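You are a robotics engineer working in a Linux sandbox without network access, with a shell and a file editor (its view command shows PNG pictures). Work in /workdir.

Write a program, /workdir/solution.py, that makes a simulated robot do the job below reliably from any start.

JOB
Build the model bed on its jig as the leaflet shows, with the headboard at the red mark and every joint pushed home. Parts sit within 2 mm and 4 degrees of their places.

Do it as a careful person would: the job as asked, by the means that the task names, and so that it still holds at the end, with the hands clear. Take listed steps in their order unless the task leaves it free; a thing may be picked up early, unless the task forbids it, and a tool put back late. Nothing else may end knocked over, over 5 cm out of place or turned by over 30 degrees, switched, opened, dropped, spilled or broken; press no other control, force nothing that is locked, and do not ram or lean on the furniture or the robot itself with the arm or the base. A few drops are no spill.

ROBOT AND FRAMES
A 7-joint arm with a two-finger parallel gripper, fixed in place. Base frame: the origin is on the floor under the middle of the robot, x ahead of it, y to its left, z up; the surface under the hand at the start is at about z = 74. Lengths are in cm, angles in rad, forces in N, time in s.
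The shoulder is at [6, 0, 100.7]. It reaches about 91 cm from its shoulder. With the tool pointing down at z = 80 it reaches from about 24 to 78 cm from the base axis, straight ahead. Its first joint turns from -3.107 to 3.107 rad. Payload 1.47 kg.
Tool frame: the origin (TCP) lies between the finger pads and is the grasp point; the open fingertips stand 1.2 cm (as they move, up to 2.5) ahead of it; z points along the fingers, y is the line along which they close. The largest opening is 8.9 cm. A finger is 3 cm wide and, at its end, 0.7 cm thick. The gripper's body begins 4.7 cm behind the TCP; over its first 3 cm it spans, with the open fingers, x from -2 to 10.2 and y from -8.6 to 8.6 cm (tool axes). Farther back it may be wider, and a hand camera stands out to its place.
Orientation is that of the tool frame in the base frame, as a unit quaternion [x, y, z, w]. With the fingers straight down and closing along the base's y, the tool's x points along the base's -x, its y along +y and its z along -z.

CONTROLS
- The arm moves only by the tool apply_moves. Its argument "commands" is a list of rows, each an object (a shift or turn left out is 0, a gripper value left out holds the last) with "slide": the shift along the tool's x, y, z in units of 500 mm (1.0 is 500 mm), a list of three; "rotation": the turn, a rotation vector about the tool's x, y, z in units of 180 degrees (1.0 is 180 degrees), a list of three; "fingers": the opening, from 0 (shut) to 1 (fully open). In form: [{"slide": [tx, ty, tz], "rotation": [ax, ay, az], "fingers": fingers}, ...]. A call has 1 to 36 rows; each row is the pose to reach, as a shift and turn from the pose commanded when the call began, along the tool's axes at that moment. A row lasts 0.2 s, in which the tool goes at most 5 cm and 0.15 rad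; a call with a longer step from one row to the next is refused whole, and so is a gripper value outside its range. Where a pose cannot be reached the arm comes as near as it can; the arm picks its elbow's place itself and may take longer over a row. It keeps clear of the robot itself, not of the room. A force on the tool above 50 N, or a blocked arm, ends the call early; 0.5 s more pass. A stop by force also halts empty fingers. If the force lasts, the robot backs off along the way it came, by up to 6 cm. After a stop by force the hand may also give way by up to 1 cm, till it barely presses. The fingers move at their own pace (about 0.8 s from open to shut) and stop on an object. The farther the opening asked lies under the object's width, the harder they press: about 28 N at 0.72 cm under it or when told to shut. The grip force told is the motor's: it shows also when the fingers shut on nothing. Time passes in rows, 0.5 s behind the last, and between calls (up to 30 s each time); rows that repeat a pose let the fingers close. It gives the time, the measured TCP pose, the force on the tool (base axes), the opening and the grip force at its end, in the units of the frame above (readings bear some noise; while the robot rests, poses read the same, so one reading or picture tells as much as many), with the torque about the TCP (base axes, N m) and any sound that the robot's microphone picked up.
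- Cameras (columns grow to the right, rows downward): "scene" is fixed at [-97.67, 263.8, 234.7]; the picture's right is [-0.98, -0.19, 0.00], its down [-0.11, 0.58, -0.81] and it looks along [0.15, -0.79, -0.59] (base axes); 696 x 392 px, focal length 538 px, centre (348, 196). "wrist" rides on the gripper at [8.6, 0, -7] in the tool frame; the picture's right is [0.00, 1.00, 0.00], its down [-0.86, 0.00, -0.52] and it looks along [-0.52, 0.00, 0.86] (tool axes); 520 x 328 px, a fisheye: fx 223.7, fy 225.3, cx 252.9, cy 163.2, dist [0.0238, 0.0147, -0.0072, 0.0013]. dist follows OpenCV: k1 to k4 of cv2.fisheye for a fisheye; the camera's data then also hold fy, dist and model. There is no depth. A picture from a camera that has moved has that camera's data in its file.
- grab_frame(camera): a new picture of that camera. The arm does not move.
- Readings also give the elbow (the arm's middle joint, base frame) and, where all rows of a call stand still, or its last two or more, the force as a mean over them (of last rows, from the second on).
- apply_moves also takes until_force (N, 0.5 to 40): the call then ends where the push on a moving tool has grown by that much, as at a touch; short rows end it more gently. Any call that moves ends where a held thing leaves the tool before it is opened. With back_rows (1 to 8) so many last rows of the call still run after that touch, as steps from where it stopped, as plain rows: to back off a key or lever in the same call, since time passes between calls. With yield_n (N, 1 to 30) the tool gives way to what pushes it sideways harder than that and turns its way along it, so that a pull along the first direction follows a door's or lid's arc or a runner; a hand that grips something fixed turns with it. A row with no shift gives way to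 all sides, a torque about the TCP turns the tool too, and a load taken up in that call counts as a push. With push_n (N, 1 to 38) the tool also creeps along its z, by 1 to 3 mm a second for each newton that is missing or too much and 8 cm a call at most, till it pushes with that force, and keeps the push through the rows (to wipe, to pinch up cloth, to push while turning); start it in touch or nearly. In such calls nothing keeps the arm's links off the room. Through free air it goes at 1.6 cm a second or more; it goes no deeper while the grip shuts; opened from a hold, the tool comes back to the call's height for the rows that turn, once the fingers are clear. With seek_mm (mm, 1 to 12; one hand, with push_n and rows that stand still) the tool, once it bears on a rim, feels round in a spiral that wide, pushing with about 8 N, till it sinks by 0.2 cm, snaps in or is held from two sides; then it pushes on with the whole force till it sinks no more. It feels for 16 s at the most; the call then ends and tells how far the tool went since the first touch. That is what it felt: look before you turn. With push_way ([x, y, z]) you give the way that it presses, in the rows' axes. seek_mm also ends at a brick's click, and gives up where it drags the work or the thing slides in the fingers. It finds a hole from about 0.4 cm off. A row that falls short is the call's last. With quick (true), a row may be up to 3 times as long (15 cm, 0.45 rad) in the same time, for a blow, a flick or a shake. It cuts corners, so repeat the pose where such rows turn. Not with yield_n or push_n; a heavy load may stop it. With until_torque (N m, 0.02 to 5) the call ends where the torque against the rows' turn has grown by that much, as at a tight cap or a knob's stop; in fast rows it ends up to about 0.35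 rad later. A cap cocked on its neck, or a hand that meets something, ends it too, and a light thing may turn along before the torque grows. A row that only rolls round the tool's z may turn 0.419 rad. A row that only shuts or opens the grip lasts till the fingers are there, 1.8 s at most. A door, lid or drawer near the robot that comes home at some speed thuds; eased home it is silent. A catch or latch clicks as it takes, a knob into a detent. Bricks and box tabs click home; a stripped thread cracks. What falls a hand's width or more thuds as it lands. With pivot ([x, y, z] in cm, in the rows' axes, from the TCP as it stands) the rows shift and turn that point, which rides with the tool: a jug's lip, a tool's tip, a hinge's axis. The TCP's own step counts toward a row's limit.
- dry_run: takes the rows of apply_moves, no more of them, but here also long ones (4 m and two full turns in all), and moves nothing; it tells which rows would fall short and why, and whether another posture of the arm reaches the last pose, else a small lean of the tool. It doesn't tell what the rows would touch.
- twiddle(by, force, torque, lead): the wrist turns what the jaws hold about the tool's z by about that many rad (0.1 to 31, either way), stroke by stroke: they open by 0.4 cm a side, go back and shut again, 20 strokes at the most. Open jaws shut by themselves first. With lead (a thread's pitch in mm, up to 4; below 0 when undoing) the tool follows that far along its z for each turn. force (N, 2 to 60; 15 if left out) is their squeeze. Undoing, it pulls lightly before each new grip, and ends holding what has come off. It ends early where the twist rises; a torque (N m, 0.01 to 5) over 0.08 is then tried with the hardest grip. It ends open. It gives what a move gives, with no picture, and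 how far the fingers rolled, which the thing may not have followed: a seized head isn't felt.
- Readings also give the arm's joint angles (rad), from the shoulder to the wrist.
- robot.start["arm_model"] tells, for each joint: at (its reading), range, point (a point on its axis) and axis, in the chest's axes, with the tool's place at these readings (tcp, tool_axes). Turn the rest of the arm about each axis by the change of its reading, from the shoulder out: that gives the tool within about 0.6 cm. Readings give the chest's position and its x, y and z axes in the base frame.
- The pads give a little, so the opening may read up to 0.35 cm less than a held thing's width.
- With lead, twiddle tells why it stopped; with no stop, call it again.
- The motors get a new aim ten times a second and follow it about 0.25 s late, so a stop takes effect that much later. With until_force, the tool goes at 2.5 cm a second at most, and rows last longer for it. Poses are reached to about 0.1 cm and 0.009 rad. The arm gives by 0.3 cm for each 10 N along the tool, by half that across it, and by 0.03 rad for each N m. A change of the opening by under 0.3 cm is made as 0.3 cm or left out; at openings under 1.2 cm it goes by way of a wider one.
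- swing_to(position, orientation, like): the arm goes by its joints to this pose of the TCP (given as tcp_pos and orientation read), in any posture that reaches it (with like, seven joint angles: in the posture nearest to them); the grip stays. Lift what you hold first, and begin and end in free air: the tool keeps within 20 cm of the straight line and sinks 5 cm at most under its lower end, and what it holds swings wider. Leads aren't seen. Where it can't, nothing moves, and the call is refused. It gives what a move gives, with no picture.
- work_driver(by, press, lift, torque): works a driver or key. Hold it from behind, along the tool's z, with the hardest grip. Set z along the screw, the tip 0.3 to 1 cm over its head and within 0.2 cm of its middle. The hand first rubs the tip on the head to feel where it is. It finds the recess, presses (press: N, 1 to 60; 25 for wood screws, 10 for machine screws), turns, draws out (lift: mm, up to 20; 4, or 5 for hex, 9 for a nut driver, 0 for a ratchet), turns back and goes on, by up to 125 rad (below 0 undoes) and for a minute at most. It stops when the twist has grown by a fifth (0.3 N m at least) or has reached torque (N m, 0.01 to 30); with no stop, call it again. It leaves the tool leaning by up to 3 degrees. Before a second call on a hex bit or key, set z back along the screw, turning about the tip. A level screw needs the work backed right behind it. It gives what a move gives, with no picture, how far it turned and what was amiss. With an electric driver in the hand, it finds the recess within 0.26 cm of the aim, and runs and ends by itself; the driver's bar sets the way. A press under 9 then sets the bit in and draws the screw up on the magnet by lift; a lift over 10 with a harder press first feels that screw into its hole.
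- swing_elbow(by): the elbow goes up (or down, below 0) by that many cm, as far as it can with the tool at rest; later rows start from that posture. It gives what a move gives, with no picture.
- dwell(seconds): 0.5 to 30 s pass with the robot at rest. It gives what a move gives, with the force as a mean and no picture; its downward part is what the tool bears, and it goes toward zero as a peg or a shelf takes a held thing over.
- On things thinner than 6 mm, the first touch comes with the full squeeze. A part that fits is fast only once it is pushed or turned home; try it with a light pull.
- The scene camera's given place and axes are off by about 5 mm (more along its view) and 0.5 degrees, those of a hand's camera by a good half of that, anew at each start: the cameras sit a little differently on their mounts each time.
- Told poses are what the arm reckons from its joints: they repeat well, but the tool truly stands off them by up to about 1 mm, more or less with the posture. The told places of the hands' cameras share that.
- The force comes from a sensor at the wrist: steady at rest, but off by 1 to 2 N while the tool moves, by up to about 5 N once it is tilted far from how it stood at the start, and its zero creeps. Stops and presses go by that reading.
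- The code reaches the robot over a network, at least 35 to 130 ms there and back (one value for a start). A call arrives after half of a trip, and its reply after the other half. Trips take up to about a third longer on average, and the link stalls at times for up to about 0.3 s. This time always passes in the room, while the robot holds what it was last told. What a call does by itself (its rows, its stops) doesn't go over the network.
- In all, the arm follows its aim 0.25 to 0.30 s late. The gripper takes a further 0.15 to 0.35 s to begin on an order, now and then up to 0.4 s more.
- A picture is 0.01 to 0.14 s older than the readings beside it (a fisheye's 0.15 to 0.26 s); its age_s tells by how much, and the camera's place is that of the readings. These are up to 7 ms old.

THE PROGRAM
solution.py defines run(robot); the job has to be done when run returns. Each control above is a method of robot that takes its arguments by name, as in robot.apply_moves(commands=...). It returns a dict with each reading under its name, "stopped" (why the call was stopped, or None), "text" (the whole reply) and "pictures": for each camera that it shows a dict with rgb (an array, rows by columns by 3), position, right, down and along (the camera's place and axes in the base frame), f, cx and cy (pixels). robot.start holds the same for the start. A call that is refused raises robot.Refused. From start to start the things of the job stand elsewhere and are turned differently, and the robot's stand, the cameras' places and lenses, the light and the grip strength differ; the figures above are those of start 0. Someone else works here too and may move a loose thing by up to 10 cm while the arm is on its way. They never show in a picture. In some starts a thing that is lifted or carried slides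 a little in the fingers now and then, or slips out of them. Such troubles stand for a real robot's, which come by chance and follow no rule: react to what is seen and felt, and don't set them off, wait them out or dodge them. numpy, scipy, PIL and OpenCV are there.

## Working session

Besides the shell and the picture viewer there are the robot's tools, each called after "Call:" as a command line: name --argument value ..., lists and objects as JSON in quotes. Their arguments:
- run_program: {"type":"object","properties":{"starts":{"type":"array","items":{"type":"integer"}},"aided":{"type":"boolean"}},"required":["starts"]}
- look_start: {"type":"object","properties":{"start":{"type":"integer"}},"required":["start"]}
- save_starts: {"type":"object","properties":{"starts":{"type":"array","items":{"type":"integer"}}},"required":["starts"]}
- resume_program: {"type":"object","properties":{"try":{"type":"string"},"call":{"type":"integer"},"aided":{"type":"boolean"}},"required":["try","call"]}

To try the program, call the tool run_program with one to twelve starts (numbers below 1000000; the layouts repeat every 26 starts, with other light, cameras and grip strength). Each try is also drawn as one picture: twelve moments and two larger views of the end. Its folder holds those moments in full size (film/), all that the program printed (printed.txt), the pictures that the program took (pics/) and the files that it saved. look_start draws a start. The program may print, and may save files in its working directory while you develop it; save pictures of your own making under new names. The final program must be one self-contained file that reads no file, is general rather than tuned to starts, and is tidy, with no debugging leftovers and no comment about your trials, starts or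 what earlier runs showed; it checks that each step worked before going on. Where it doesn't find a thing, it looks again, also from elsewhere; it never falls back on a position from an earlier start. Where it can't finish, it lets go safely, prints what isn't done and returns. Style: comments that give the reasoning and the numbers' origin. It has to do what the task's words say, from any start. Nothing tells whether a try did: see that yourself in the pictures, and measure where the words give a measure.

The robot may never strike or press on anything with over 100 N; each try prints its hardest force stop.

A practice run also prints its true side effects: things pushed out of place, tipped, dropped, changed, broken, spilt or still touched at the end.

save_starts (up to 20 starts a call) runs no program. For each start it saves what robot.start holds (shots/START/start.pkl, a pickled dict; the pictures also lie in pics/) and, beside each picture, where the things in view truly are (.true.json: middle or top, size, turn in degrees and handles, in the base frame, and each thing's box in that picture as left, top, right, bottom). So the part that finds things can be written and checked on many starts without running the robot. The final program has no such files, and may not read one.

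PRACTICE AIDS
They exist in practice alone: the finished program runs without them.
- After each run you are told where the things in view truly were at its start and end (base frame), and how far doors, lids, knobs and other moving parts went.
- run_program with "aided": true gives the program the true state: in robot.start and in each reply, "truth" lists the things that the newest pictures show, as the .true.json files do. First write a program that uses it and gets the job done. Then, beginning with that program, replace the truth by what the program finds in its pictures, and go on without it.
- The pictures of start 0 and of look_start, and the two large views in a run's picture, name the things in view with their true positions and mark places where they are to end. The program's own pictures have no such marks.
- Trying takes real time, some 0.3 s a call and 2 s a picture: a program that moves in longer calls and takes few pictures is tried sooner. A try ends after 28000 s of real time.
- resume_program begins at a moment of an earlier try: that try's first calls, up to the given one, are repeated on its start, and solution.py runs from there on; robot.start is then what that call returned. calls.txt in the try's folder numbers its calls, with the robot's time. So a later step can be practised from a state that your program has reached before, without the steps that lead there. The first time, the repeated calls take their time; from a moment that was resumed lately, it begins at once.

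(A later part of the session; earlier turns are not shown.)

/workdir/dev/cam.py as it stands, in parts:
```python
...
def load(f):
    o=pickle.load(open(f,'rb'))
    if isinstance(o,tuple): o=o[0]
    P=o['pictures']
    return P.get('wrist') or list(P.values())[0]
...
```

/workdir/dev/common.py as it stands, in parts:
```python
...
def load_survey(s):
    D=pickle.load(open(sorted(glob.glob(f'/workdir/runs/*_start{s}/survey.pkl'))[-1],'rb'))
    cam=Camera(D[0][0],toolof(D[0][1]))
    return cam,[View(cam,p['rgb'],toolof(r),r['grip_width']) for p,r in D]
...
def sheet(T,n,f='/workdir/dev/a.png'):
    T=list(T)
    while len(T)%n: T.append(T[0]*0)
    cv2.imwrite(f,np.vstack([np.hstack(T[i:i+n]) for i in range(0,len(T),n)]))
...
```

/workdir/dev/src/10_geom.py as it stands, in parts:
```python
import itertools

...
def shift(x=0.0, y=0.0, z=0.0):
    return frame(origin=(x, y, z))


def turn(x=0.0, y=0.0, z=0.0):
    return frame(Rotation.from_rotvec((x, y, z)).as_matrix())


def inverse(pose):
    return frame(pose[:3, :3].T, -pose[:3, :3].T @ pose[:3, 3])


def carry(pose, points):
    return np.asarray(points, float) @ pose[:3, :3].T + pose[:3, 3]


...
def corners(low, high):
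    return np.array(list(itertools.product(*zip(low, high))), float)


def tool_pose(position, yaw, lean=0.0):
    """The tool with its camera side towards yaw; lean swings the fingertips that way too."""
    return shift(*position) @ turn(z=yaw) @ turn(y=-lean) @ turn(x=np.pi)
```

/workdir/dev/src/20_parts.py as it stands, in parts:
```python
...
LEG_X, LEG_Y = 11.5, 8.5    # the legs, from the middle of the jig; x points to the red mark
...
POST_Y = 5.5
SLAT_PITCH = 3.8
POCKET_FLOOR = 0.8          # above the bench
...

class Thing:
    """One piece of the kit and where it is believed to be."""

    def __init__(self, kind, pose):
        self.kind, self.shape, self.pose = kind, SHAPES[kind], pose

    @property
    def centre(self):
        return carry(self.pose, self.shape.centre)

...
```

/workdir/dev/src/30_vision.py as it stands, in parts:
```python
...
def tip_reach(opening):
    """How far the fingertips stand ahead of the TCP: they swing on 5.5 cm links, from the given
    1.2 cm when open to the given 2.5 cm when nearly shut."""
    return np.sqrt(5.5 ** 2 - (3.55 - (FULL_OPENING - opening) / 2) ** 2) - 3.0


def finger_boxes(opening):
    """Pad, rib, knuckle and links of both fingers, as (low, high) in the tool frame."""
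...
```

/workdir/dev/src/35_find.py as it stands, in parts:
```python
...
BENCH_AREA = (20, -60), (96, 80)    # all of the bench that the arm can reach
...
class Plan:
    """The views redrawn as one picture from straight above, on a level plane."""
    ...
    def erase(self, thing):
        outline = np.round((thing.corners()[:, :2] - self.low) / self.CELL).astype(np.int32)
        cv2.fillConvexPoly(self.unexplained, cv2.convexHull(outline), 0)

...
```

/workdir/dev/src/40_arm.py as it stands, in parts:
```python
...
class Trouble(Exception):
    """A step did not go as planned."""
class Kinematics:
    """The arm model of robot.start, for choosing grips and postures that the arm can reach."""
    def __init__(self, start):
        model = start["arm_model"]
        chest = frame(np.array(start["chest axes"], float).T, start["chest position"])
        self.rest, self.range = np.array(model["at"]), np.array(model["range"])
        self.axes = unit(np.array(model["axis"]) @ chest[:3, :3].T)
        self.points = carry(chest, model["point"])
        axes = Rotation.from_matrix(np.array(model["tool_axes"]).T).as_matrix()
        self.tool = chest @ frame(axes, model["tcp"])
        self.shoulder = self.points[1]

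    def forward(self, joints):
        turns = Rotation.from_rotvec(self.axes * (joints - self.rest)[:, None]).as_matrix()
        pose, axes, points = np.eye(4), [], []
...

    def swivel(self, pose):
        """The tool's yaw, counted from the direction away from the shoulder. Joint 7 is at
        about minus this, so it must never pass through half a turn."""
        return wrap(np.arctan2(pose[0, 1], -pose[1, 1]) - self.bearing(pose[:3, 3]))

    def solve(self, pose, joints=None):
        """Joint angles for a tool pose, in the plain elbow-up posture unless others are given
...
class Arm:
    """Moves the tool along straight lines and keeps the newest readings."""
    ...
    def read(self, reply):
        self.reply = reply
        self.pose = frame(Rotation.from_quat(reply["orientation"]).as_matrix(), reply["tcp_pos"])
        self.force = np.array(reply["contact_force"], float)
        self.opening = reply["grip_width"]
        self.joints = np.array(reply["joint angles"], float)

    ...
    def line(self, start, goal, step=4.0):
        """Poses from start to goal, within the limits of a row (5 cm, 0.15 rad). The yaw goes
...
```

View /workdir/dev/a.png

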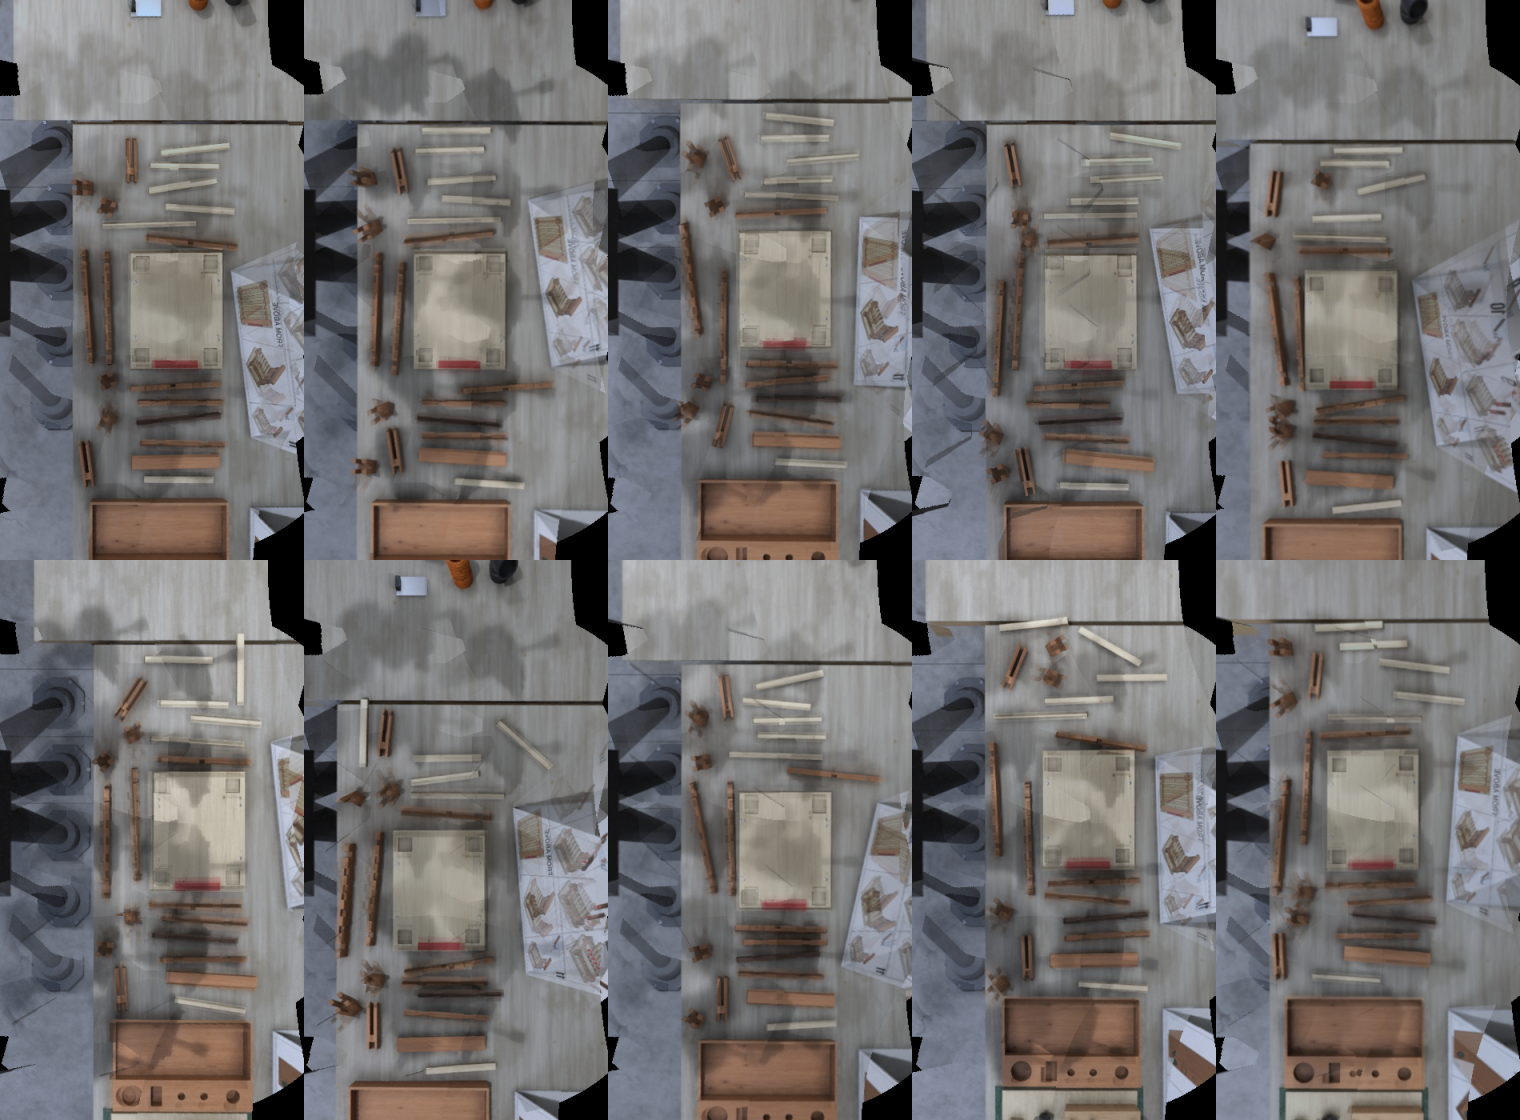

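```bash
cd /workdir && cat > dev/src/45_room.py <<'E'
# ----------------------------------------------------------------------------------------------
# Keeping clear of the room
# ----------------------------------------------------------------------------------------------

def lattice(low, high, spacing):
    """Points on the faces of a box."""
    ticks = [np.linspace(a, b, int(np.ceil((b - a) / spacing)) + 1) for a, b in zip(low, high)]
    points = np.stack(np.meshgrid(*ticks), -1).reshape(-1, 3)
    return points[(np.isclose(points, low) | np.isclose(points, high)).any(1)]


@functools.lru_cache(None)
def hand_points(opening, margin):
    """The outside of the hand in the tool frame, the fingers thickened by the margin. The body's
    front is as given; behind it come the motor housing, the camera and the wrist."""
    grown = np.array([margin, margin, 0])
    fingers = [lattice(np.array(low) - grown, np.array(high) + grown, 0.4) for low, high in finger_boxes(opening)]
    body = [((-2.3, -8.9, -7.7), (10.5, 8.9, -4.4)), ((-4.2, -7, -16), (11.5, 7, -7.7)), ((-6, -6, -30), (6, 6, -16))]
    return np.vstack(fingers + [lattice(low, high, 0.9) for low, high in body])


class Room:
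    """The height of everything on the bench, as a map."""

    CELL = 0.1

    def __init__(self, plan, things):
        """Starts from what the plan shows besides the things of the job."""
        self.low, self.bench = plan.low, plan.height
        for thing in things:
            plan.erase(thing)
        redness, yellowness, lightness = np.moveaxis(plan.tint, -1, 0)
        foreign = ((plan.red > 0.15) | (lightness < -1)) & (cv2.erode(plan.unexplained, np.ones((7, 7))) > 0)
        paper = (yellowness < -0.08) & (lightness > -0.2)
        heights = np.zeros(paper.shape, np.float32)
        for patch in self._patches(foreign, 11):
            heights[patch] = 5      # trays and small wares
        for patch in self._patches(cv2.morphologyEx(paper.astype(np.uint8), cv2.MORPH_CLOSE, np.ones((9, 9))), 21):
            # Leaflets stand leaning back at about 60 degrees, facing the robot.
            front = np.where(patch.any(1), patch.argmax(1), len(patch[0])).astype(np.float32)
            front = cv2.erode(front[:, None], np.ones((21, 1)))
            rise = 1 + 1.9 * plan.CELL * (np.arange(len(patch[0])) - front)
            heights = np.maximum(heights, rise.clip(max=35) * np.maximum.accumulate(patch, axis=1))
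        scale = plan.CELL / self.CELL
        heights = cv2.dilate(heights.astype(np.float32), np.ones((3, 3)))
        self.clutter = self.bench + cv2.resize(heights, None, fx=scale, fy=scale, interpolation=cv2.INTER_NEAREST)

    @staticmethod
    def _patches(mask, cells):
        """Convex patches at least so many cells wide. One that reaches the near end is the floor."""
        mask = cv2.morphologyEx(mask.astype(np.uint8), cv2.MORPH_OPEN, np.ones((cells, cells)))
        for outline in cv2.findContours(mask, cv2.RETR_EXTERNAL, cv2.CHAIN_APPROX_SIMPLE)[0]:
            if outline[..., 0].min() > 25:
                yield cv2.fillConvexPoly(np.zeros_like(mask), cv2.convexHull(outline), 1) > 0

    def heights(self, things):
        heights = self.clutter.copy()
        blocks = [carry(thing.pose, corners(*cell)) for thing in things for cell in thing.shape.cells]
        for block in sorted(blocks, key=lambda block: block[:, 2].max()):
            outline = np.round((block[:, :2] - self.low) / self.CELL).astype(np.int32)
            cv2.fillConvexPoly(heights, cv2.convexHull(outline), block[:, 2].max())
        return np.maximum(heights, self.clutter)

    def headroom(self, heights, points):
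        """How far the lowest of the points is above whatever is under it."""
        index = np.round((points[:, :2] - self.low) / self.CELL).astype(int)
        index = np.clip(index, 0, np.array(heights.shape[::-1]) - 1)
        return (points[:, 2] - heights[index[:, 1], index[:, 0]]).min()


E
sed -i 's/^import itertools/import functools\nimport itertools/' dev/src/10_geom.py
printf '\n\n' >> dev/src/35_find.py
cat > dev/t3.py <<'E'
exec(open('/workdir/dev/common.py').read())
T=[]
for s in map(int,sys.argv[1:]):
    cam,V=load_survey(s)
    F=[Thing(*k) for k in pickle.load(open(f'/workdir/dev/found{s}.pkl','rb'))]
    P=Plan(V,*BENCH_AREA,74)
    R=Room(P,F); H=R.heights(F)-74
    im=cv2.applyColorMap((np.sqrt(H.clip(0,35)/35)*255).astype(np.uint8),cv2.COLORMAP_TURBO)
    T.append(cv2.resize(im,None,fx=.28,fy=.28,interpolation=cv2.INTER_AREA))
sheet(T,5)
print(len(hand_points(2.4,.2)))
E
python3 dev/t3.py 0 1 2 3 4 5 6 7 8 9
```

```text
5210
```

View /workdir/dev/a.png

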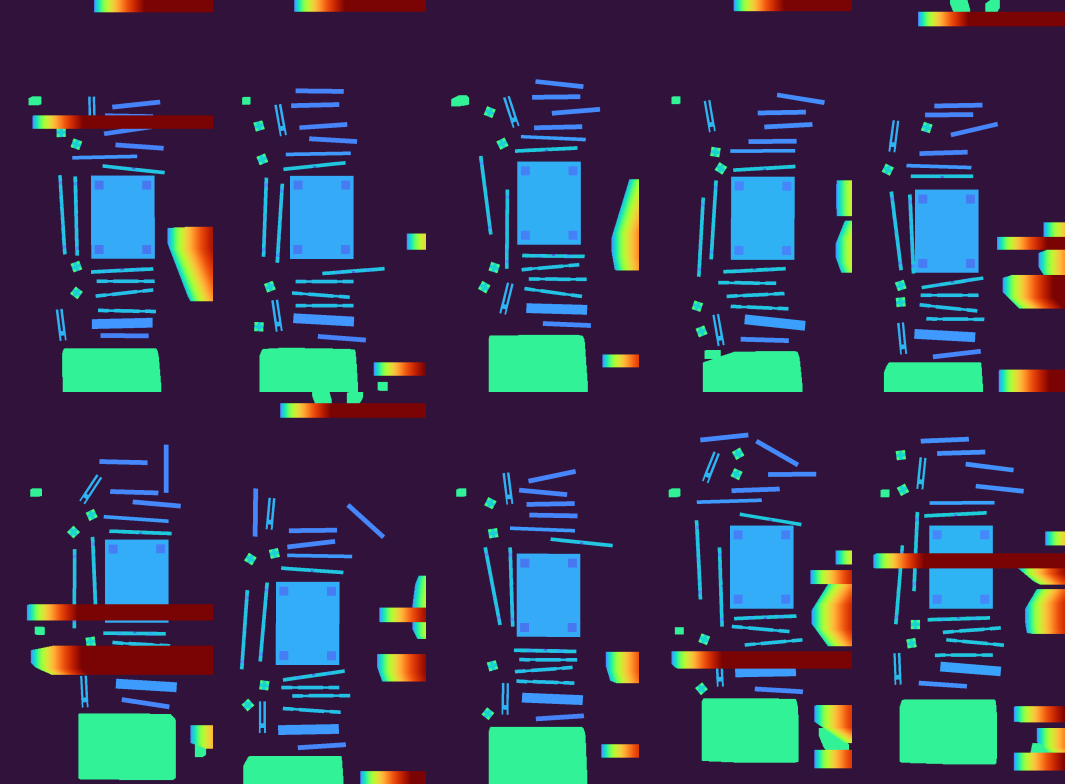

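```bash
cd /workdir && cat > dev/t3.py <<'E'
exec(open('/workdir/dev/common.py').read())
T=[]
for s in map(int,sys.argv[1:]):
    cam,V=load_survey(s)
    P=Plan(V,*BENCH_AREA,74)
    r,y,l=np.moveaxis(P.tint,-1,0)
    c=cv2.blur(-(r+y),(3,3))
    im=cv2.applyColorMap(((c+.1).clip(0,.4)/.4*255).astype(np.uint8),cv2.COLORMAP_TURBO)
    T.append(cv2.resize(im,None,fx=.6,fy=.6,interpolation=cv2.INTER_AREA))
sheet(T,5)
E
python3 dev/t3.py 0 1 2 3 4 5 6 7 8 9
```

```text
(no output)
```

View /workdir/dev/a.png

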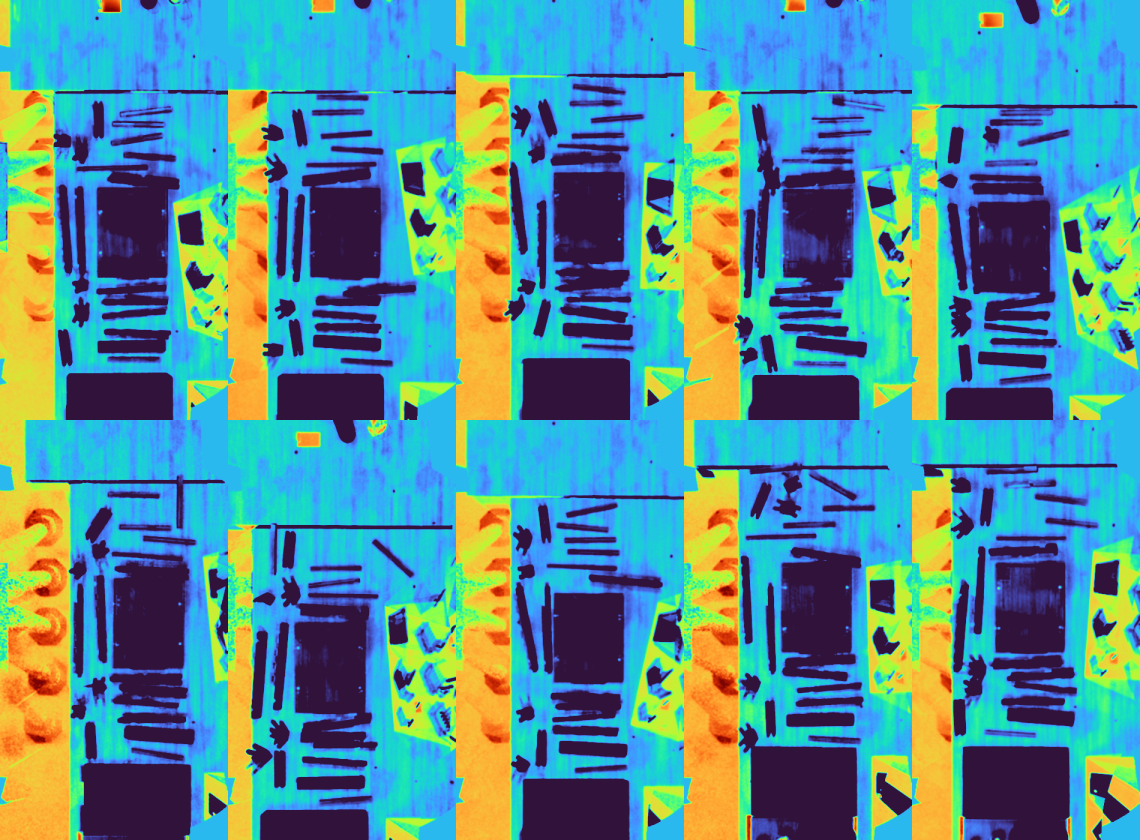

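```bash
cd /workdir && python3 - <<'E'
s=open('dev/src/45_room.py').read()
a=s.index('    def __init__(self, plan, things):'); b=s.index('    def heights(self')
s=s[:a]+'''    def __init__(self, plan, jig, parts):
        """Starts from what a plan at bench height shows besides the jig and the parts."""
        self.low, self.bench = plan.low, plan.height
        for thing in [jig] + parts:
            plan.erase(thing)
        redness, yellowness, lightness = np.moveaxis(cv2.blur(plan.tint, (3, 3)), -1, 0)
        x = plan.low[0] + plan.CELL * np.arange(plan.seen.shape[1])
        heights = np.zeros(plan.seen.shape, np.float32)
        # Wares such as trays count as 5 cm high. What is dark in front of the parts is the floor.
        wares = (plan.red > 0.15) | ((lightness < -1) & (x > jig.centre[0] - 15))
        for patch in self._patches(wares & (cv2.erode(plan.unexplained, np.ones((7, 7))) > 0), 1, 15):
            heights[patch] = 5
        # Leaflets stand at the back, leaning away at 60 degrees; paper is 0.12 bluer than the bench.
        for patch in self._patches((redness + yellowness < -0.085) & (lightness > -0.15) & (x > jig.centre[0] + 8), 21, 13):
            front = np.where(patch.any(1), x[patch.argmax(1)], x[-1]).astype(np.float32)
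            rise = 1 + 1.9 * (x - cv2.erode(front[:, None], np.ones((21, 1))))
            heights = np.maximum(heights, rise.clip(max=35) * np.maximum.accumulate(patch, axis=1))
        scale = plan.CELL / self.CELL
        heights = cv2.dilate(heights.astype(np.float32), np.ones((3, 3)))
        self.clutter = self.bench + cv2.resize(heights, None, fx=scale, fy=scale, interpolation=cv2.INTER_NEAREST)

    @staticmethod
    def _patches(mask, gap, width):
        """The mask as convex patches: specks dropped, gaps bridged and narrow bits dropped (cells)."""
        mask = mask.astype(np.uint8)
        for operation, size in ((cv2.MORPH_OPEN, 3), (cv2.MORPH_CLOSE, gap), (cv2.MORPH_OPEN, width)):
            mask = cv2.morphologyEx(mask, operation, np.ones((size, size)))
        for outline in cv2.findContours(mask, cv2.RETR_EXTERNAL, cv2.CHAIN_APPROX_SIMPLE)[0]:
            yield cv2.fillConvexPoly(np.zeros_like(mask), cv2.convexHull(outline), 1) > 0

'''+s[b:]
open('dev/src/45_room.py','w').write(s)
E
cat > dev/t3.py <<'E'
exec(open('/workdir/dev/common.py').read())
T=[]
for s in map(int,sys.argv[1:]):
    cam,V=load_survey(s)
    F=[Thing(*k) for k in pickle.load(open(f'/workdir/dev/found{s}.pkl','rb'))]
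    P=Plan(V,*BENCH_AREA,74)
    R=Room(P,F[0],F[1:]); H=R.heights(F)-74
    im=cv2.applyColorMap((np.sqrt(H.clip(0,35)/35)*255).astype(np.uint8),cv2.COLORMAP_TURBO)
    T.append(cv2.resize(im,None,fx=.22,fy=.22,interpolation=cv2.INTER_AREA))
sheet(T,5)
E
python3 dev/t3.py 0 1 2 3 4 5 6 7 8 9
```

```text
(no output)
```

View /workdir/dev/a.png

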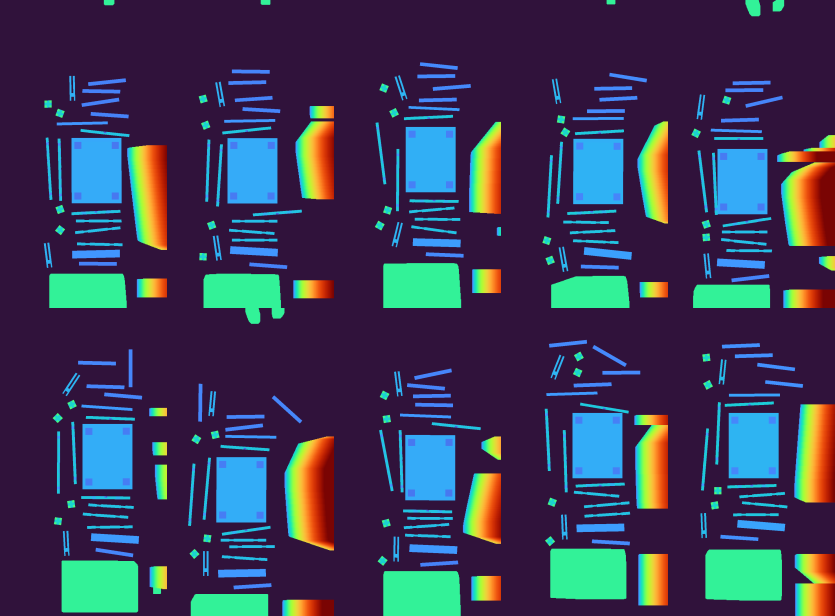

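```bash
cd /workdir && python3 - <<'E'
s=open('dev/src/45_room.py').read()
s=s.replace("np.ones((7, 7))) > 0), 1, 15):","np.ones((7, 7))) > 0), 15, 1):").replace("(x > jig.centre[0] + 8), 21, 13):","(x > jig.centre[0] + 8), 2, 35):")
a=s.index('    @staticmethod\n    def _patches'); b=s.index('    def heights(self')
s=s[:a]+'''    @staticmethod
    def _patches(mask, speck, gap):
        """The mask as convex patches of 10 square cm or more, specks dropped and gaps bridged (cells)."""
        mask = cv2.morphologyEx(mask.astype(np.uint8), cv2.MORPH_OPEN, np.ones((speck, speck)))
        count, labels = cv2.connectedComponents(cv2.dilate(mask, np.ones((gap, gap))))
        for label in range(1, count):
            cells = np.argwhere((labels == label) & (mask > 0))[:, ::-1].astype(np.int32)
            if len(cells) * Plan.CELL ** 2 > 10:
                yield cv2.fillConvexPoly(np.zeros_like(mask), cv2.convexHull(cells), 1) > 0

'''+s[b:]
s=s.replace("8), 2, 35):","8), 3, 25):")
open('dev/src/45_room.py','w').write(s)
E
python3 dev/t3.py 0 1 2 3 4 5 6 7 8 9
```

```text
(no output)
```

View /workdir/dev/a.png

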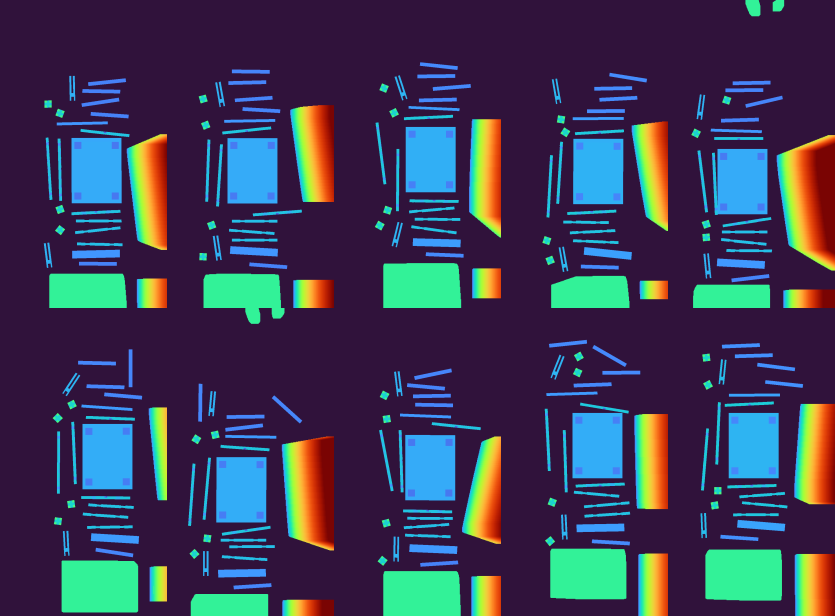

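```bash
cd /workdir && python3 - <<'E'
s=open('dev/src/20_parts.py').read()
a=s.index('KIT = ('); b=s.index('class Thing:')
s=s[:a]+'''Step = collections.namedtuple("Step", "name kind seat entry")
RAIL_Z = POCKET_FLOOR + 3.0
ACROSS = turn(z=np.pi / 2)

# The leaflet's steps in their order: the part, its seat on the jig, and how far it slides in.
STEPS = (
    [Step(f"{end} leg, {side}", "leg", shift(x, y, POCKET_FLOOR), 1.8 - POCKET_FLOOR)
     for side, y in (("right", -LEG_Y), ("left", LEG_Y)) for end, x in (("foot", -LEG_X), ("head", LEG_X))]
    + [Step("right side rail", "side rail", shift(0, -LEG_Y, RAIL_Z), 2.6),
       Step("left side rail", "side rail", shift(0, LEG_Y, RAIL_Z) @ turn(z=np.pi), 2.6),
       Step("foot rail", "foot rail", shift(-LEG_X, 0, RAIL_Z) @ inverse(ACROSS), 2.6),
       Step("head rail", "head rail", shift(LEG_X, 0, RAIL_Z) @ ACROSS, 2.6),
       Step("centre beam", "beam", shift(0, 0, RAIL_Z + 0.6), 2.0)]
    + [Step(f"slat {k + 3}", "slat", shift(k * SLAT_PITCH, 0, RAIL_Z + 2.0) @ ACROSS, 0.6) for k in range(-2, 3)]
    + [Step(f"{side} post", "post", shift(LEG_X, y, RAIL_Z + 0.2) @ ACROSS, 2.4)
       for side, y in (("right", -POST_Y), ("left", POST_Y))]
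    + [Step(f"plank {k + 1}", f"{wood} plank", shift(LEG_X, 0, RAIL_Z + 3.6 + 2.4 * k) @ ACROSS, 7.8 - 2.4 * k)
       for k, wood in enumerate(("cherry", "dark", "cherry"))]
    + [Step("cap", "cap", shift(LEG_X, 0, RAIL_Z + 10.8) @ ACROSS, 0.6)])


'''+s[b:]
open('dev/src/20_parts.py','w').write(s)
E
sed -i 's/^import functools/import collections\nimport functools/' dev/src/10_geom.py
sed -i 's/KIT,/[q.kind for q in STEPS],/' dev/t.py
cat > dev/src/50_plan.py <<'E'
# ----------------------------------------------------------------------------------------------
# Choosing grips and paths
# ----------------------------------------------------------------------------------------------

Grip = collections.namedtuple("Grip", "part hold width opening")    # hold: the tool in the part's frame
LOOK_HEIGHT = 7.0       # from this far above its grip, the camera has a part's ends in view


def grip_options(thing):
    """Ways to take a part by its y faces, as (cost, Grip); part is its pose, turned by a symmetry."""
    shape = thing.shape
    width = shape.size[1]
    top, bottom = thing.corners()[:, 2].max(), thing.corners()[:, 2].min()
    if thing.kind == "leg":
        spots, depths = [(0, 0)], (3.0, 2.0)
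    elif thing.kind == "post":
        # The hand has to stay above the bed and its body short of the post's upper end.
        spots, depths = [(abs(z - 8) / 10, z - shape.centre[2]) for z in (8, 7, 9, 6)], (min(top - bottom - 0.25, 3),)
    else:
        spots = [((x / 5) ** 2, x) for x in (0, -1.5, 1.5, -3, 3, -4.5, 4.5, -6, 6)]
        depths = {min(d, top - bottom - 0.2) for d in (2.0, 1.5, 1.1, 0.65)}
    for k, side in itertools.product(range(shape.symmetry), (1, -1)):
        part = thing.pose @ turn(z=2 * np.pi * k / shape.symmetry)
        closing = side * part[:3, 1]
        if abs(closing[2]) > 0.3:
            continue
        yaw = np.arctan2(closing[0], -closing[1])
        for (cost, along), depth, lean in itertools.product(spots, depths, np.arange(-3, 8) * 0.15):
            spot = thing.centre + along * part[:3, 2 if thing.kind == "post" else 0]
            # The pad's lowest corner goes to that depth; the middle of its hold lies on the spot.
            spot[2] = top - depth + 1.5 * abs(np.sin(lean))
            tool = tool_pose(spot, yaw, lean) @ shift(z=-tip_reach(width))
            tool[:3, 3] += (0.9 * np.sin(lean) * np.array([np.cos(yaw), np.sin(yaw), 0]))
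            for spare, tight in ((1.6, 0), (0.9, 0.15), (0.5, 0.5)):
                yield (cost + tight + (max(depths) - depth) / 2,
                       Grip(part, inverse(part) @ tool, width, width + spare))


class Planner:
    def __init__(self, arm, room):
        self.arm, self.kinematics, self.room = arm, arm.kinematics, room

    def outward(self, pose, by):
        bearing = self.kinematics.bearing(pose[:3, 3])
        return shift(by * np.cos(bearing), by * np.sin(bearing)) @ pose

    def reaches(self, pose):
        """With 1.5 cm to spare, so that the arm is not stretched straight."""
        return abs(self.kinematics.swivel(pose)) < 2.7 and self.kinematics.solve(self.outward(pose, 1.5)) is not None

    def strain(self, tool):
        """Upright is best: the push then runs along the fingers. So is a wrist near its middle."""
        return 4 * np.arccos(-tool[2, 2].clip(-1, 1)) ** 2 + 0.03 * self.kinematics.swivel(tool) ** 4

    def clear(self, heights, tool, opening, margin=0.15):
        return self.room.headroom(heights, carry(tool, hand_points(round(opening, 1), margin))) > 0.1

    def grip(self, thing, others, seat=None, entry=0):
        """The easiest grip that can take the thing where it lies and put it on the seat."""
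        heights = self.room.heights(others)
        options = []
        for cost, grip in grip_options(thing):
            tools = [(grip.part @ grip.hold, LOOK_HEIGHT)] + ([] if seat is None else [(seat @ grip.hold, entry + 2)])
            if all(tool[2, 2] < -0.45 for tool, _ in tools):
                options.append((cost + sum(self.strain(tool) for tool, _ in tools), grip, tools))
        for cost, grip, tools in sorted(options, key=lambda option: option[0]):
            if (all(self.clear(heights, tool, opening) for (tool, _), opening in zip(tools, (grip.opening, grip.width + 0.5)))
                    and all(self.reaches(shift(z=rise) @ tool) and self.reaches(tool) for tool, rise in tools)):
                self.cost = cost  #D
                return grip
        return None

    def within_reach(self, pose):
        for _ in range(20):
            if self.kinematics.solve(self.outward(pose, 1)) is not None:
                break
            pose = self.outward(pose, -1.5)
        return pose

    def path(self, goal, things, body):
        """Rows that take the body (points in the tool frame) up, across and down to the goal, as
        low as leaves 1.5 cm to the sides and below on the way across."""
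        heights = cv2.dilate(self.room.heights(things), np.ones((31, 31)))
        start = self.arm.aim
        for rise, pull in sorted(itertools.product(range(0, 30, 2), (0, 8, 16)), key=lambda way: way[0] + way[1]):
            level = max(start[2, 3], goal[2, 3]) + rise
            ends = [self.within_reach(shift(z=level - pose[2, 3]) @ pose) for pose in (start, goal)]
            across = self.arm.line(*ends)
            bow = np.sin(np.pi * np.arange(1, len(across) + 1) / len(across))
            across = [self.outward(pose, -pull * k) for pose, k in zip(across, bow)]
            if all(self.room.headroom(heights, carry(pose, body)) > 1.5 for pose in ends[:1] + across):
                # The arm cuts corners by about one row, so it pauses above both ends.
                return ends[:1] * 2 + [self.within_reach(pose) for pose in across] + ends[1:] + [goal]
        raise Trouble("no free path")


E
cat > dev/t4.py <<'E'
exec(open('/workdir/dev/common.py').read())
class R: pass
for s in map(int,sys.argv[1:]):
    cam,V=load_survey(s)
    F=[Thing(*k) for k in pickle.load(open(f'/workdir/dev/found{s}.pkl','rb'))]
    r=R(); r.start=pickle.load(open(f'/workdir/shots/{s}/start.pkl','rb'))
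    arm=Arm(r); P=Planner(arm,Room(Plan(V,*BENCH_AREA,74),F[0],F[1:]))
    out=[];t=time.time();loose=F[1:]
    for st in STEPS:
        seat=F[0].pose@st.seat;best=None
        for th in loose:
            if th.kind==st.kind:
                g=P.grip(th,[f for f in F if f is not th],seat,st.entry)
                if g and (best is None or P.cost<best[0]): best=(P.cost,g,th)
        if best is None: out.append(st.kind+':NONE'); th=[f for f in loose if f.kind==st.kind][0]
        else:
            c,g,th=best;T=g.part@g.hold;U=seat@g.hold
            if c>.4: out.append(f"{st.kind[:4]}:c{c:.1f} l{np.arcsin(T[2,0]):.2f}/{np.arcsin(U[2,0]):.2f} x{g.hold[0,3]:.0f} w{arm.kinematics.swivel(T):.1f}/{arm.kinematics.swivel(U):.1f} o{g.opening-g.width:.1f}")
        th.pose=seat;loose.remove(th)
    print(s,round(time.time()-t),' | '.join(out))
E
python3 dev/t4.py 0 1 4 5 9
```

```text
0 63 leg:c0.8 l0.30/0.30 x-0 w0.3/1.2 o1.6 | foot rail:NONE | slat:NONE | post:c6.5 l0.75/-0.82 x2 w0.5/2.7 o1.6 | post:c6.9 l0.75/-0.82 x2 w2.0/2.6 o1.6 | cher:c1.6 l0.45/0.45 x1 w-0.7/-0.5 o1.6 | cap:c2.0 l0.45/0.45 x4 w-0.8/-0.5 o1.6
1 33 head:c1.5 l-0.15/-0.15 x-2 w2.5/-0.5 o1.6 | slat:NONE | post:c6.5 l0.75/-0.82 x2 w0.5/2.7 o1.6 | post:c6.6 l0.75/-0.82 x2 w1.9/2.6 o1.6 | cap:c0.7 l0.30/0.30 x0 w-0.7/-0.5 o1.6
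4 9 side:c1.3 l-0.00/-0.00 x0 w0.9/-2.1 o1.6 | slat:NONE | post:c6.2 l0.75/-0.82 x2 w0.4/2.6 o1.6 | post:c6.7 l0.75/-0.82 x2 w2.2/2.4 o1.6 | cap:c0.8 l0.30/0.30 x2 w-0.9/-0.6 o1.6
5 177 leg:NONE | leg:NONE | side rail:NONE | slat:c2.4 l0.45/0.45 x5 w-0.5/-0.2 o1.6 | slat:NONE | post:NONE | post:NONE | cher:c0.7 l0.30/0.30 x0 w-0.6/-0.3 o1.6 | cap:c1.5 l0.30/0.30 x5 w-0.6/-0.3 o1.6
9 5 post:NONE | post:NONE
```

```bash
cd /workdir && cat > dev/t5.py <<'E'
exec(open('/workdir/dev/common.py').read())
st=pickle.load(open('/workdir/shots/0/start.pkl','rb'));k=Kinematics(st)
print(k.range.T); print(np.linalg.norm(np.diff(k.points,axis=0),axis=1), np.linalg.norm(k.points[3]-k.points[1]),np.linalg.norm(k.points[5]-k.points[3]), carry(inverse(k.tool),k.points[5:]))
for s in (0,5):
  print(s,[(q[0][:4],tuple(np.round(Thing(*q).centre[:2]).astype(int).tolist()),round(np.degrees(np.arctan2(q[1][1,0],q[1][0,0])))) for q in pickle.load(open(f'/workdir/dev/found{s}.pkl','rb'))])
E
python3 dev/t5.py
```

```text
[[-3.054 -2.025 -3.054 -0.052 -3.054 -1.658 -3.054]
 [ 3.054  2.059  3.054  3.159  3.054  3.107  3.054]]
[ 0.    29.301  5.251 35.117  0.    12.318] 29.765123452117987 35.11660001883668 [[  4.069   6.416 -24.68 ]
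 [  0.009   0.    -14.98 ]]
0 [('jig', (64, 18), 90), ('side', (47, 17), -91), ('side', (42, 17), 86), ('head', (64, 37), 177), ('foot', (68, 0), -174), ('dark', (64, 45), 174), ('cher', (65, 40), 180), ('slat', (70, -8), -176), ('beam', (57, -4), -1), ('cher', (65, 51), 1), ('cap', (64, 55), 179), ('slat', (66, -19), -179), ('slat', (66, -14), -9), ('slat', (69, -23), -6), ('leg', (47, 35), -110), ('post', (42, 56), 131), ('leg', (47, 45), -143), ('slat', (64, 60), -180), ('leg', (47, -9), -159), ('leg', (42, -13), 180), ('post', (53, -20), 157)]
5 [('jig', (69, 7), 90), ('side', (54, 6), -92), ('side', (47, 10), -90), ('dark', (68, 34), 4), ('head', (68, 26), -179), ('cher', (70, 40), -1), ('cher', (70, 30), 3), ('foot', (70, -10), 2), ('post', (52, -25), 108), ('cap', (72, 45), -177), ('beam', (69, -15), -176), ('leg', (52, 29), 172), ('slat', (68, -24), -178), ('leg', (53, -16), -25), ('slat', (72, 51), -171), ('slat', (76, -20), -175), ('leg', (46, -10), -135), ('leg', (46, 37), -173), ('slat', (79, -33), -90), ('slat', (64, -35), -179), ('post', (50, 47), 87)]
```

```bash
cd /workdir && python3 - <<'E'
s=open('dev/src/40_arm.py').read()
s=s.replace('''        self.shoulder = self.points[1]
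''','''        self.shoulder = self.points[1]
        self.length = np.linalg.norm(np.diff(self.points[1::2], axis=0), axis=1).sum()
        self.wrist = carry(inverse(self.tool), self.points[5])
''')
s=s.replace('''    def swivel(self''','''    def spare(self, pose):
        """How much farther the arm could stretch. The wrist joint lies on a circle round the tool's z."""
        x, y, z = carry(inverse(pose), self.shoulder)
        return self.length - np.hypot(np.hypot(x, y) - np.hypot(*self.wrist[:2]), z - self.wrist[2])

    def swivel(self''')
open('dev/src/40_arm.py','w').write(s)
s=open('dev/src/50_plan.py').read()
s=s.replace('''        return abs(self.kinematics.swivel(pose)) < 2.7 and self.kinematics.solve(self.outward(pose, 1.5)) is not None
''','''        return abs(self.kinematics.swivel(pose)) < 2.7 and self.kinematics.spare(pose) > 1.5
''')
s=s.replace('''            if all(tool[2, 2] < -0.45 for tool, _ in tools):
''','''            if all(tool[2, 2] < -0.45 and self.reaches(tool) and self.reaches(shift(z=rise) @ tool) for tool, rise in tools):
''')
s=s.replace('''and all(self.reaches(shift(z=rise) @ tool) and self.reaches(tool) for tool, rise in tools)):''','''and all(self.kinematics.solve(tool) is not None for tool, _ in tools)):''')
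s=s.replace('''if self.kinematics.solve(self.outward(pose, 1)) is not None:''','''if self.kinematics.spare(pose) > 1:''')
open('dev/src/50_plan.py','w').write(s)
s=open('dev/t4.py').read()
s=s.replace("""out.append(st.kind+':NONE'); th=[f for f in loose if f.kind==st.kind][0]""","""th=[f for f in loose if f.kind==st.kind][0]; g=P.grip(th,[f for f in F if f is not th]); out.append(st.kind+':NONE'+('' if g is None else f'(pick {P.cost:.1f})')+str(th.centre[:2].round()))""")
open('dev/t4.py','w').write(s)
E
python3 dev/t4.py 0 1 2 3 4 5 6 7 8 9
```

```text
0 5 leg:c0.8 l0.30/0.30 x-0 w0.3/1.2 o1.6 | foot rail:NONE(pick 0.2)[68.  0.] | slat:NONE[64. 60.] | post:c6.5 l0.75/-0.82 x2 w0.5/2.7 o1.6 | post:c6.9 l0.75/-0.82 x2 w2.0/2.6 o1.6 | cher:c1.6 l0.45/0.45 x1 w-0.7/-0.5 o1.6 | cap:c2.0 l0.45/0.45 x4 w-0.8/-0.5 o1.6
1 5 head:c1.5 l-0.15/-0.15 x-2 w2.5/-0.5 o1.6 | slat:NONE[66. 61.] | post:c6.5 l0.75/-0.82 x2 w0.5/2.7 o1.6 | post:c6.6 l0.75/-0.82 x2 w1.9/2.6 o1.6 | cap:c0.7 l0.30/0.30 x0 w-0.7/-0.5 o1.6
2 5 slat:c4.3 l0.60/0.60 x7 w-0.7/-0.4 o1.6 | post:NONE(pick 0.0)[49. 47.] | post:c6.8 l0.75/-0.82 x2 w1.8/2.7 o1.6 | cap:c1.5 l0.30/0.30 x5 w-0.7/-0.4 o1.6
3 5 leg:c0.8 l0.30/0.30 x-0 w0.3/1.2 o1.6 | slat:c0.5 l0.15/0.15 x3 w0.5/-0.4 o1.6 | slat:NONE[65. 61.] | post:c6.5 l0.75/-0.82 x2 w0.5/2.7 o1.6 | post:c6.8 l0.75/-0.82 x2 w1.9/2.6 o1.6 | cher:c0.7 l0.30/0.30 x0 w-0.7/-0.5 o1.6 | cap:c3.1 l0.45/0.45 x7 w-0.7/-0.5 o1.6
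4 5 side:c1.3 l-0.00/-0.00 x0 w0.9/-2.1 o1.6 | slat:NONE[57. 66.] | post:c6.2 l0.75/-0.82 x2 w0.4/2.6 o1.6 | post:c6.7 l0.75/-0.82 x2 w2.2/2.4 o1.6 | cap:c0.8 l0.30/0.30 x2 w-0.9/-0.6 o1.6
5 5 leg:NONE(pick 0.0)[52. 29.] | leg:NONE(pick 0.0)[ 53. -16.] | side rail:NONE(pick 0.1)[54.  6.] | slat:c2.4 l0.45/0.45 x5 w-0.5/-0.2 o1.6 | slat:NONE[ 79. -33.] | post:NONE(pick 0.0)[ 52. -25.] | post:NONE(pick 0.0)[50. 47.] | cher:c0.7 l0.30/0.30 x0 w-0.6/-0.3 o1.6 | cap:c1.5 l0.30/0.30 x5 w-0.6/-0.3 o1.6
6 6 side:c0.5 l0.00/0.00 x0 w0.9/-2.0 o1.6 | slat:NONE[59. 66.] | post:c6.2 l0.75/-0.82 x2 w0.5/2.6 o1.6 | post:c6.7 l0.75/-0.82 x2 w2.2/2.4 o1.6 | dark:c0.4 l-0.00/0.00 x-0 w-0.8/-0.6 o0.9 | cap:c1.6 l0.30/0.30 x5 w-1.0/-0.7 o1.6
7 5 side:c0.7 l-0.00/0.00 x0 w1.3/1.3 o0.5 | slat:NONE[68. 56.] | post:NONE(pick 0.0)[48. 50.] | post:c7.0 l0.75/-0.82 x2 w2.0/2.7 o1.6 | cap:c0.8 l0.30/0.30 x2 w-0.7/-0.4 o1.6
8 5 head rail:NONE(pick 0.0)[65. 20.] | slat:c0.8 l0.30/0.30 x0 w1.1/-0.1 o1.6 | slat:NONE[70. 46.] | post:NONE(pick 0.0)[ 46. -33.] | post:NONE(pick 0.0)[49. 40.]
9 6 post:NONE(pick 0.0)[36. 39.] | post:NONE(pick 0.0)[ 45. -31.]
```

```bash
cd /workdir && cat > dev/t5.py <<'E'
exec(open('/workdir/dev/common.py').read())
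cam,V=load_survey(8)
T=[]
for z in (75,76,77,78,79):
    P=Plan(V,(44,44),(84,64),z)
    r,y,l=np.moveaxis(P.tint,-1,0)
    T.append(cv2.resize((np.exp(np.stack([l-y,l,l+r],-1))*150).clip(0,255).astype(np.uint8),None,fx=2.5,fy=2.5,interpolation=cv2.INTER_CUBIC))
f=sorted(glob.glob('/workdir/runs/009_start8/film/*'));print(f[:3],len(f))
im=cv2.imread(f[5]);print(im.shape)
T.append(cv2.resize(im,T[0].shape[1::-1]))
sheet(T,3)
E
python3 dev/t5.py
```

```text
['/workdir/runs/009_start8/film/00_0s.png', '/workdir/runs/009_start8/film/01_5s.png', '/workdir/runs/009_start8/film/02_5s.png'] 12
(400, 640, 3)
```

View /workdir/dev/a.png

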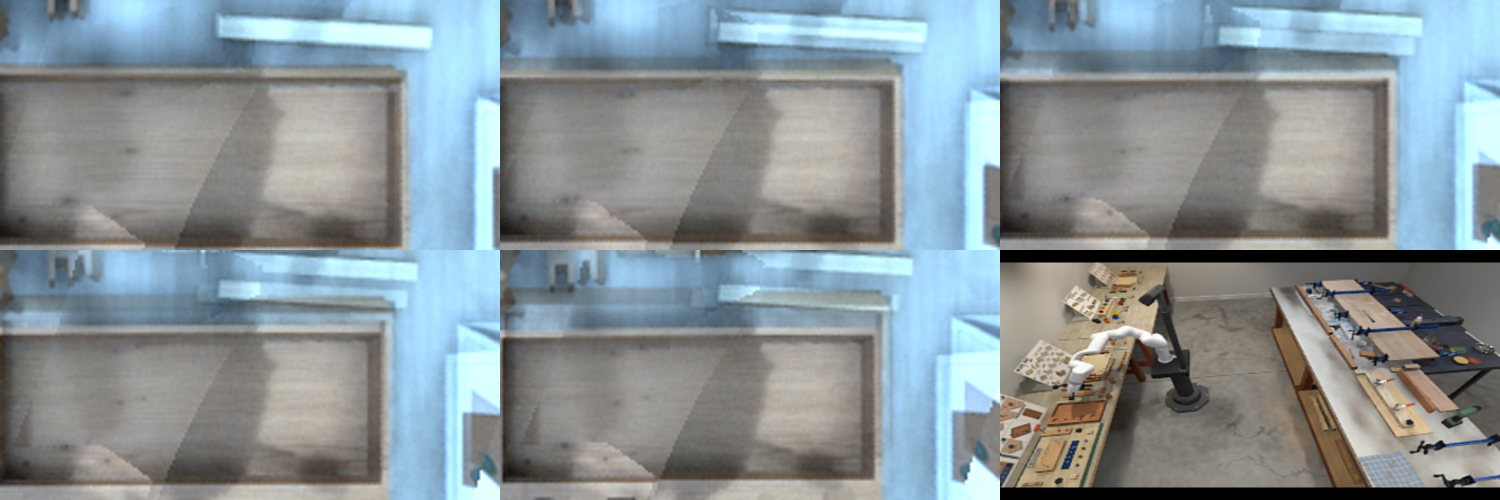

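```bash
cd /workdir && python3 - <<'E'
s=open('dev/src/45_room.py').read()
a=s.index('    """The outside of the hand'); b=s.index('class Room')
s=s[:a]+'''    """The outside of the hand in the tool frame, the fingers thickened by the margin. The body
    is as given, 0.3 cm larger: links (which close in with the fingers), housing, camera and wrist."""
    grown, links = np.array([margin, margin, 0]), max(5.8, 4.5 + opening / 2)
    fingers = [lattice(np.array(low) - grown, np.array(high) + grown, 0.4) for low, high in finger_boxes(opening)]
    body = [((-2.3, -links, -7.7), (2.3, links, -4.4)), ((-4.1, -5.8, -15), (4.1, 5.8, -7.7)),
            ((2.3, -4, -13), (10.7, 4, -4.4)), ((-6, -6, -30), (6, 6, -15))]
    return np.vstack(fingers + [lattice(low, high, 0.9) for low, high in body])


'''+s[b:]
s=s.replace("count as 5 cm high","count as 4 cm high (the tray is 3.5)").replace("heights[patch] = 5","heights[patch] = 4")
open('dev/src/45_room.py','w').write(s)
s=open('dev/src/50_plan.py').read()
s=s.replace("self.kinematics.spare(pose) > 1.5","self.kinematics.spare(pose) > 0.3").replace('        """With 1.5 cm to spare, so that the arm is not stretched straight."""\n','')
s=s.replace("""        return 4 * np.arccos(-tool[2, 2].clip(-1, 1)) ** 2 + 0.03 * self.kinematics.swivel(tool) ** 4""","""        return (4 * np.arccos(-tool[2, 2].clip(-1, 1)) ** 2 + 0.03 * self.kinematics.swivel(tool) ** 4
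                + 0.2 * max(0, 2.5 - self.kinematics.spare(tool)) ** 2)""")
s=s.replace("np.arange(-3, 8) * 0.15","np.arange(-3, 7) * 0.15").replace("if self.kinematics.spare(pose) > 1:","if self.kinematics.spare(pose) > 0.3:").replace("range(20):\n            if self.kinematics.spare","range(60):\n            if self.kinematics.spare").replace("self.outward(pose, -1.5)","self.outward(pose, -0.5)")
open('dev/src/50_plan.py','w').write(s)
E
python3 dev/t4.py 0 1 2 3 4 5 6 7 8 9 | sed 's/| post[^|]*//g'
```

```text
0 5 leg:c0.4 l0.15/0.15 x-0 w0.3/1.2 o1.6 | foot rail:NONE(pick 0.2)[68.  0.] | slat:c4.6 l0.60/0.60 x5 w-0.8/-0.4 o1.6 | cher:c1.3 l0.30/0.30 x2 w-0.7/-0.5 o1.6 | cap:c2.2 l0.45/0.45 x4 w-0.8/-0.5 o1.6
1 5 head:c1.5 l-0.15/-0.15 x-2 w2.5/-0.5 o1.6 | slat:c5.0 l0.60/0.60 x7 w-0.8/-0.5 o1.6 | cap:c0.8 l0.30/0.30 x2 w-0.8/-0.5 o1.6
2 5 slat:c4.4 l0.60/0.60 x5 w-0.7/-0.4 o1.6 | cap:c1.2 l0.30/0.30 x3 w-0.7/-0.4 o1.6
3 5 leg:c0.7 l0.15/0.15 x-0 w0.3/1.2 o1.6 | slat:c0.5 l0.15/0.15 x3 w0.5/-0.4 o1.6 | slat:c6.0 l0.75/0.75 x6 w-0.8/-0.4 o1.6 | cher:c0.7 l0.30/0.30 x0 w-0.7/-0.5 o1.6 | cap:c2.9 l0.45/0.45 x5 w-0.7/-0.5 o1.6
4 5 side:c1.3 l-0.00/-0.00 x0 w0.9/-2.1 o1.6 | slat:NONE[57. 66.] | cap:c0.9 l0.30/0.30 x2 w-0.9/-0.6 o1.6
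5 4 leg:c0.7 l-0.00/0.00 x0 w-0.1/-1.5 o1.6 | leg:c2.4 l0.45/0.45 x-1 w-0.6/1.3 o1.6 | side:c1.1 l-0.15/-0.15 x-0 w1.3/-1.7 o1.6 | slat:c2.5 l0.45/0.45 x5 w-0.5/-0.2 o1.6 | slat:NONE[ 79. -33.] | cap:c1.3 l0.30/0.30 x3 w-0.6/-0.3 o1.6
6 6 side:c0.5 l0.00/0.00 x0 w0.9/-2.0 o1.6 | slat:NONE[59. 66.] | dark:c0.4 l-0.00/0.00 x-0 w-0.8/-0.6 o0.9 | cap:c1.5 l0.30/0.30 x3 w-1.0/-0.7 o1.6
7 5 side:c0.7 l-0.00/0.00 x0 w1.3/1.3 o0.5 | slat:NONE[68. 56.] | cap:c0.8 l0.30/0.30 x2 w-0.7/-0.4 o1.6
8 5 head rail:NONE(pick 0.0)[65. 20.] | slat:c0.7 l0.15/0.15 x3 w1.1/-0.1 o1.6 | slat:c1.2 l0.30/0.30 x3 w-0.6/-0.2 o1.6 
9 6 post:NONE(pick 0.0)[36. 39.] 
```

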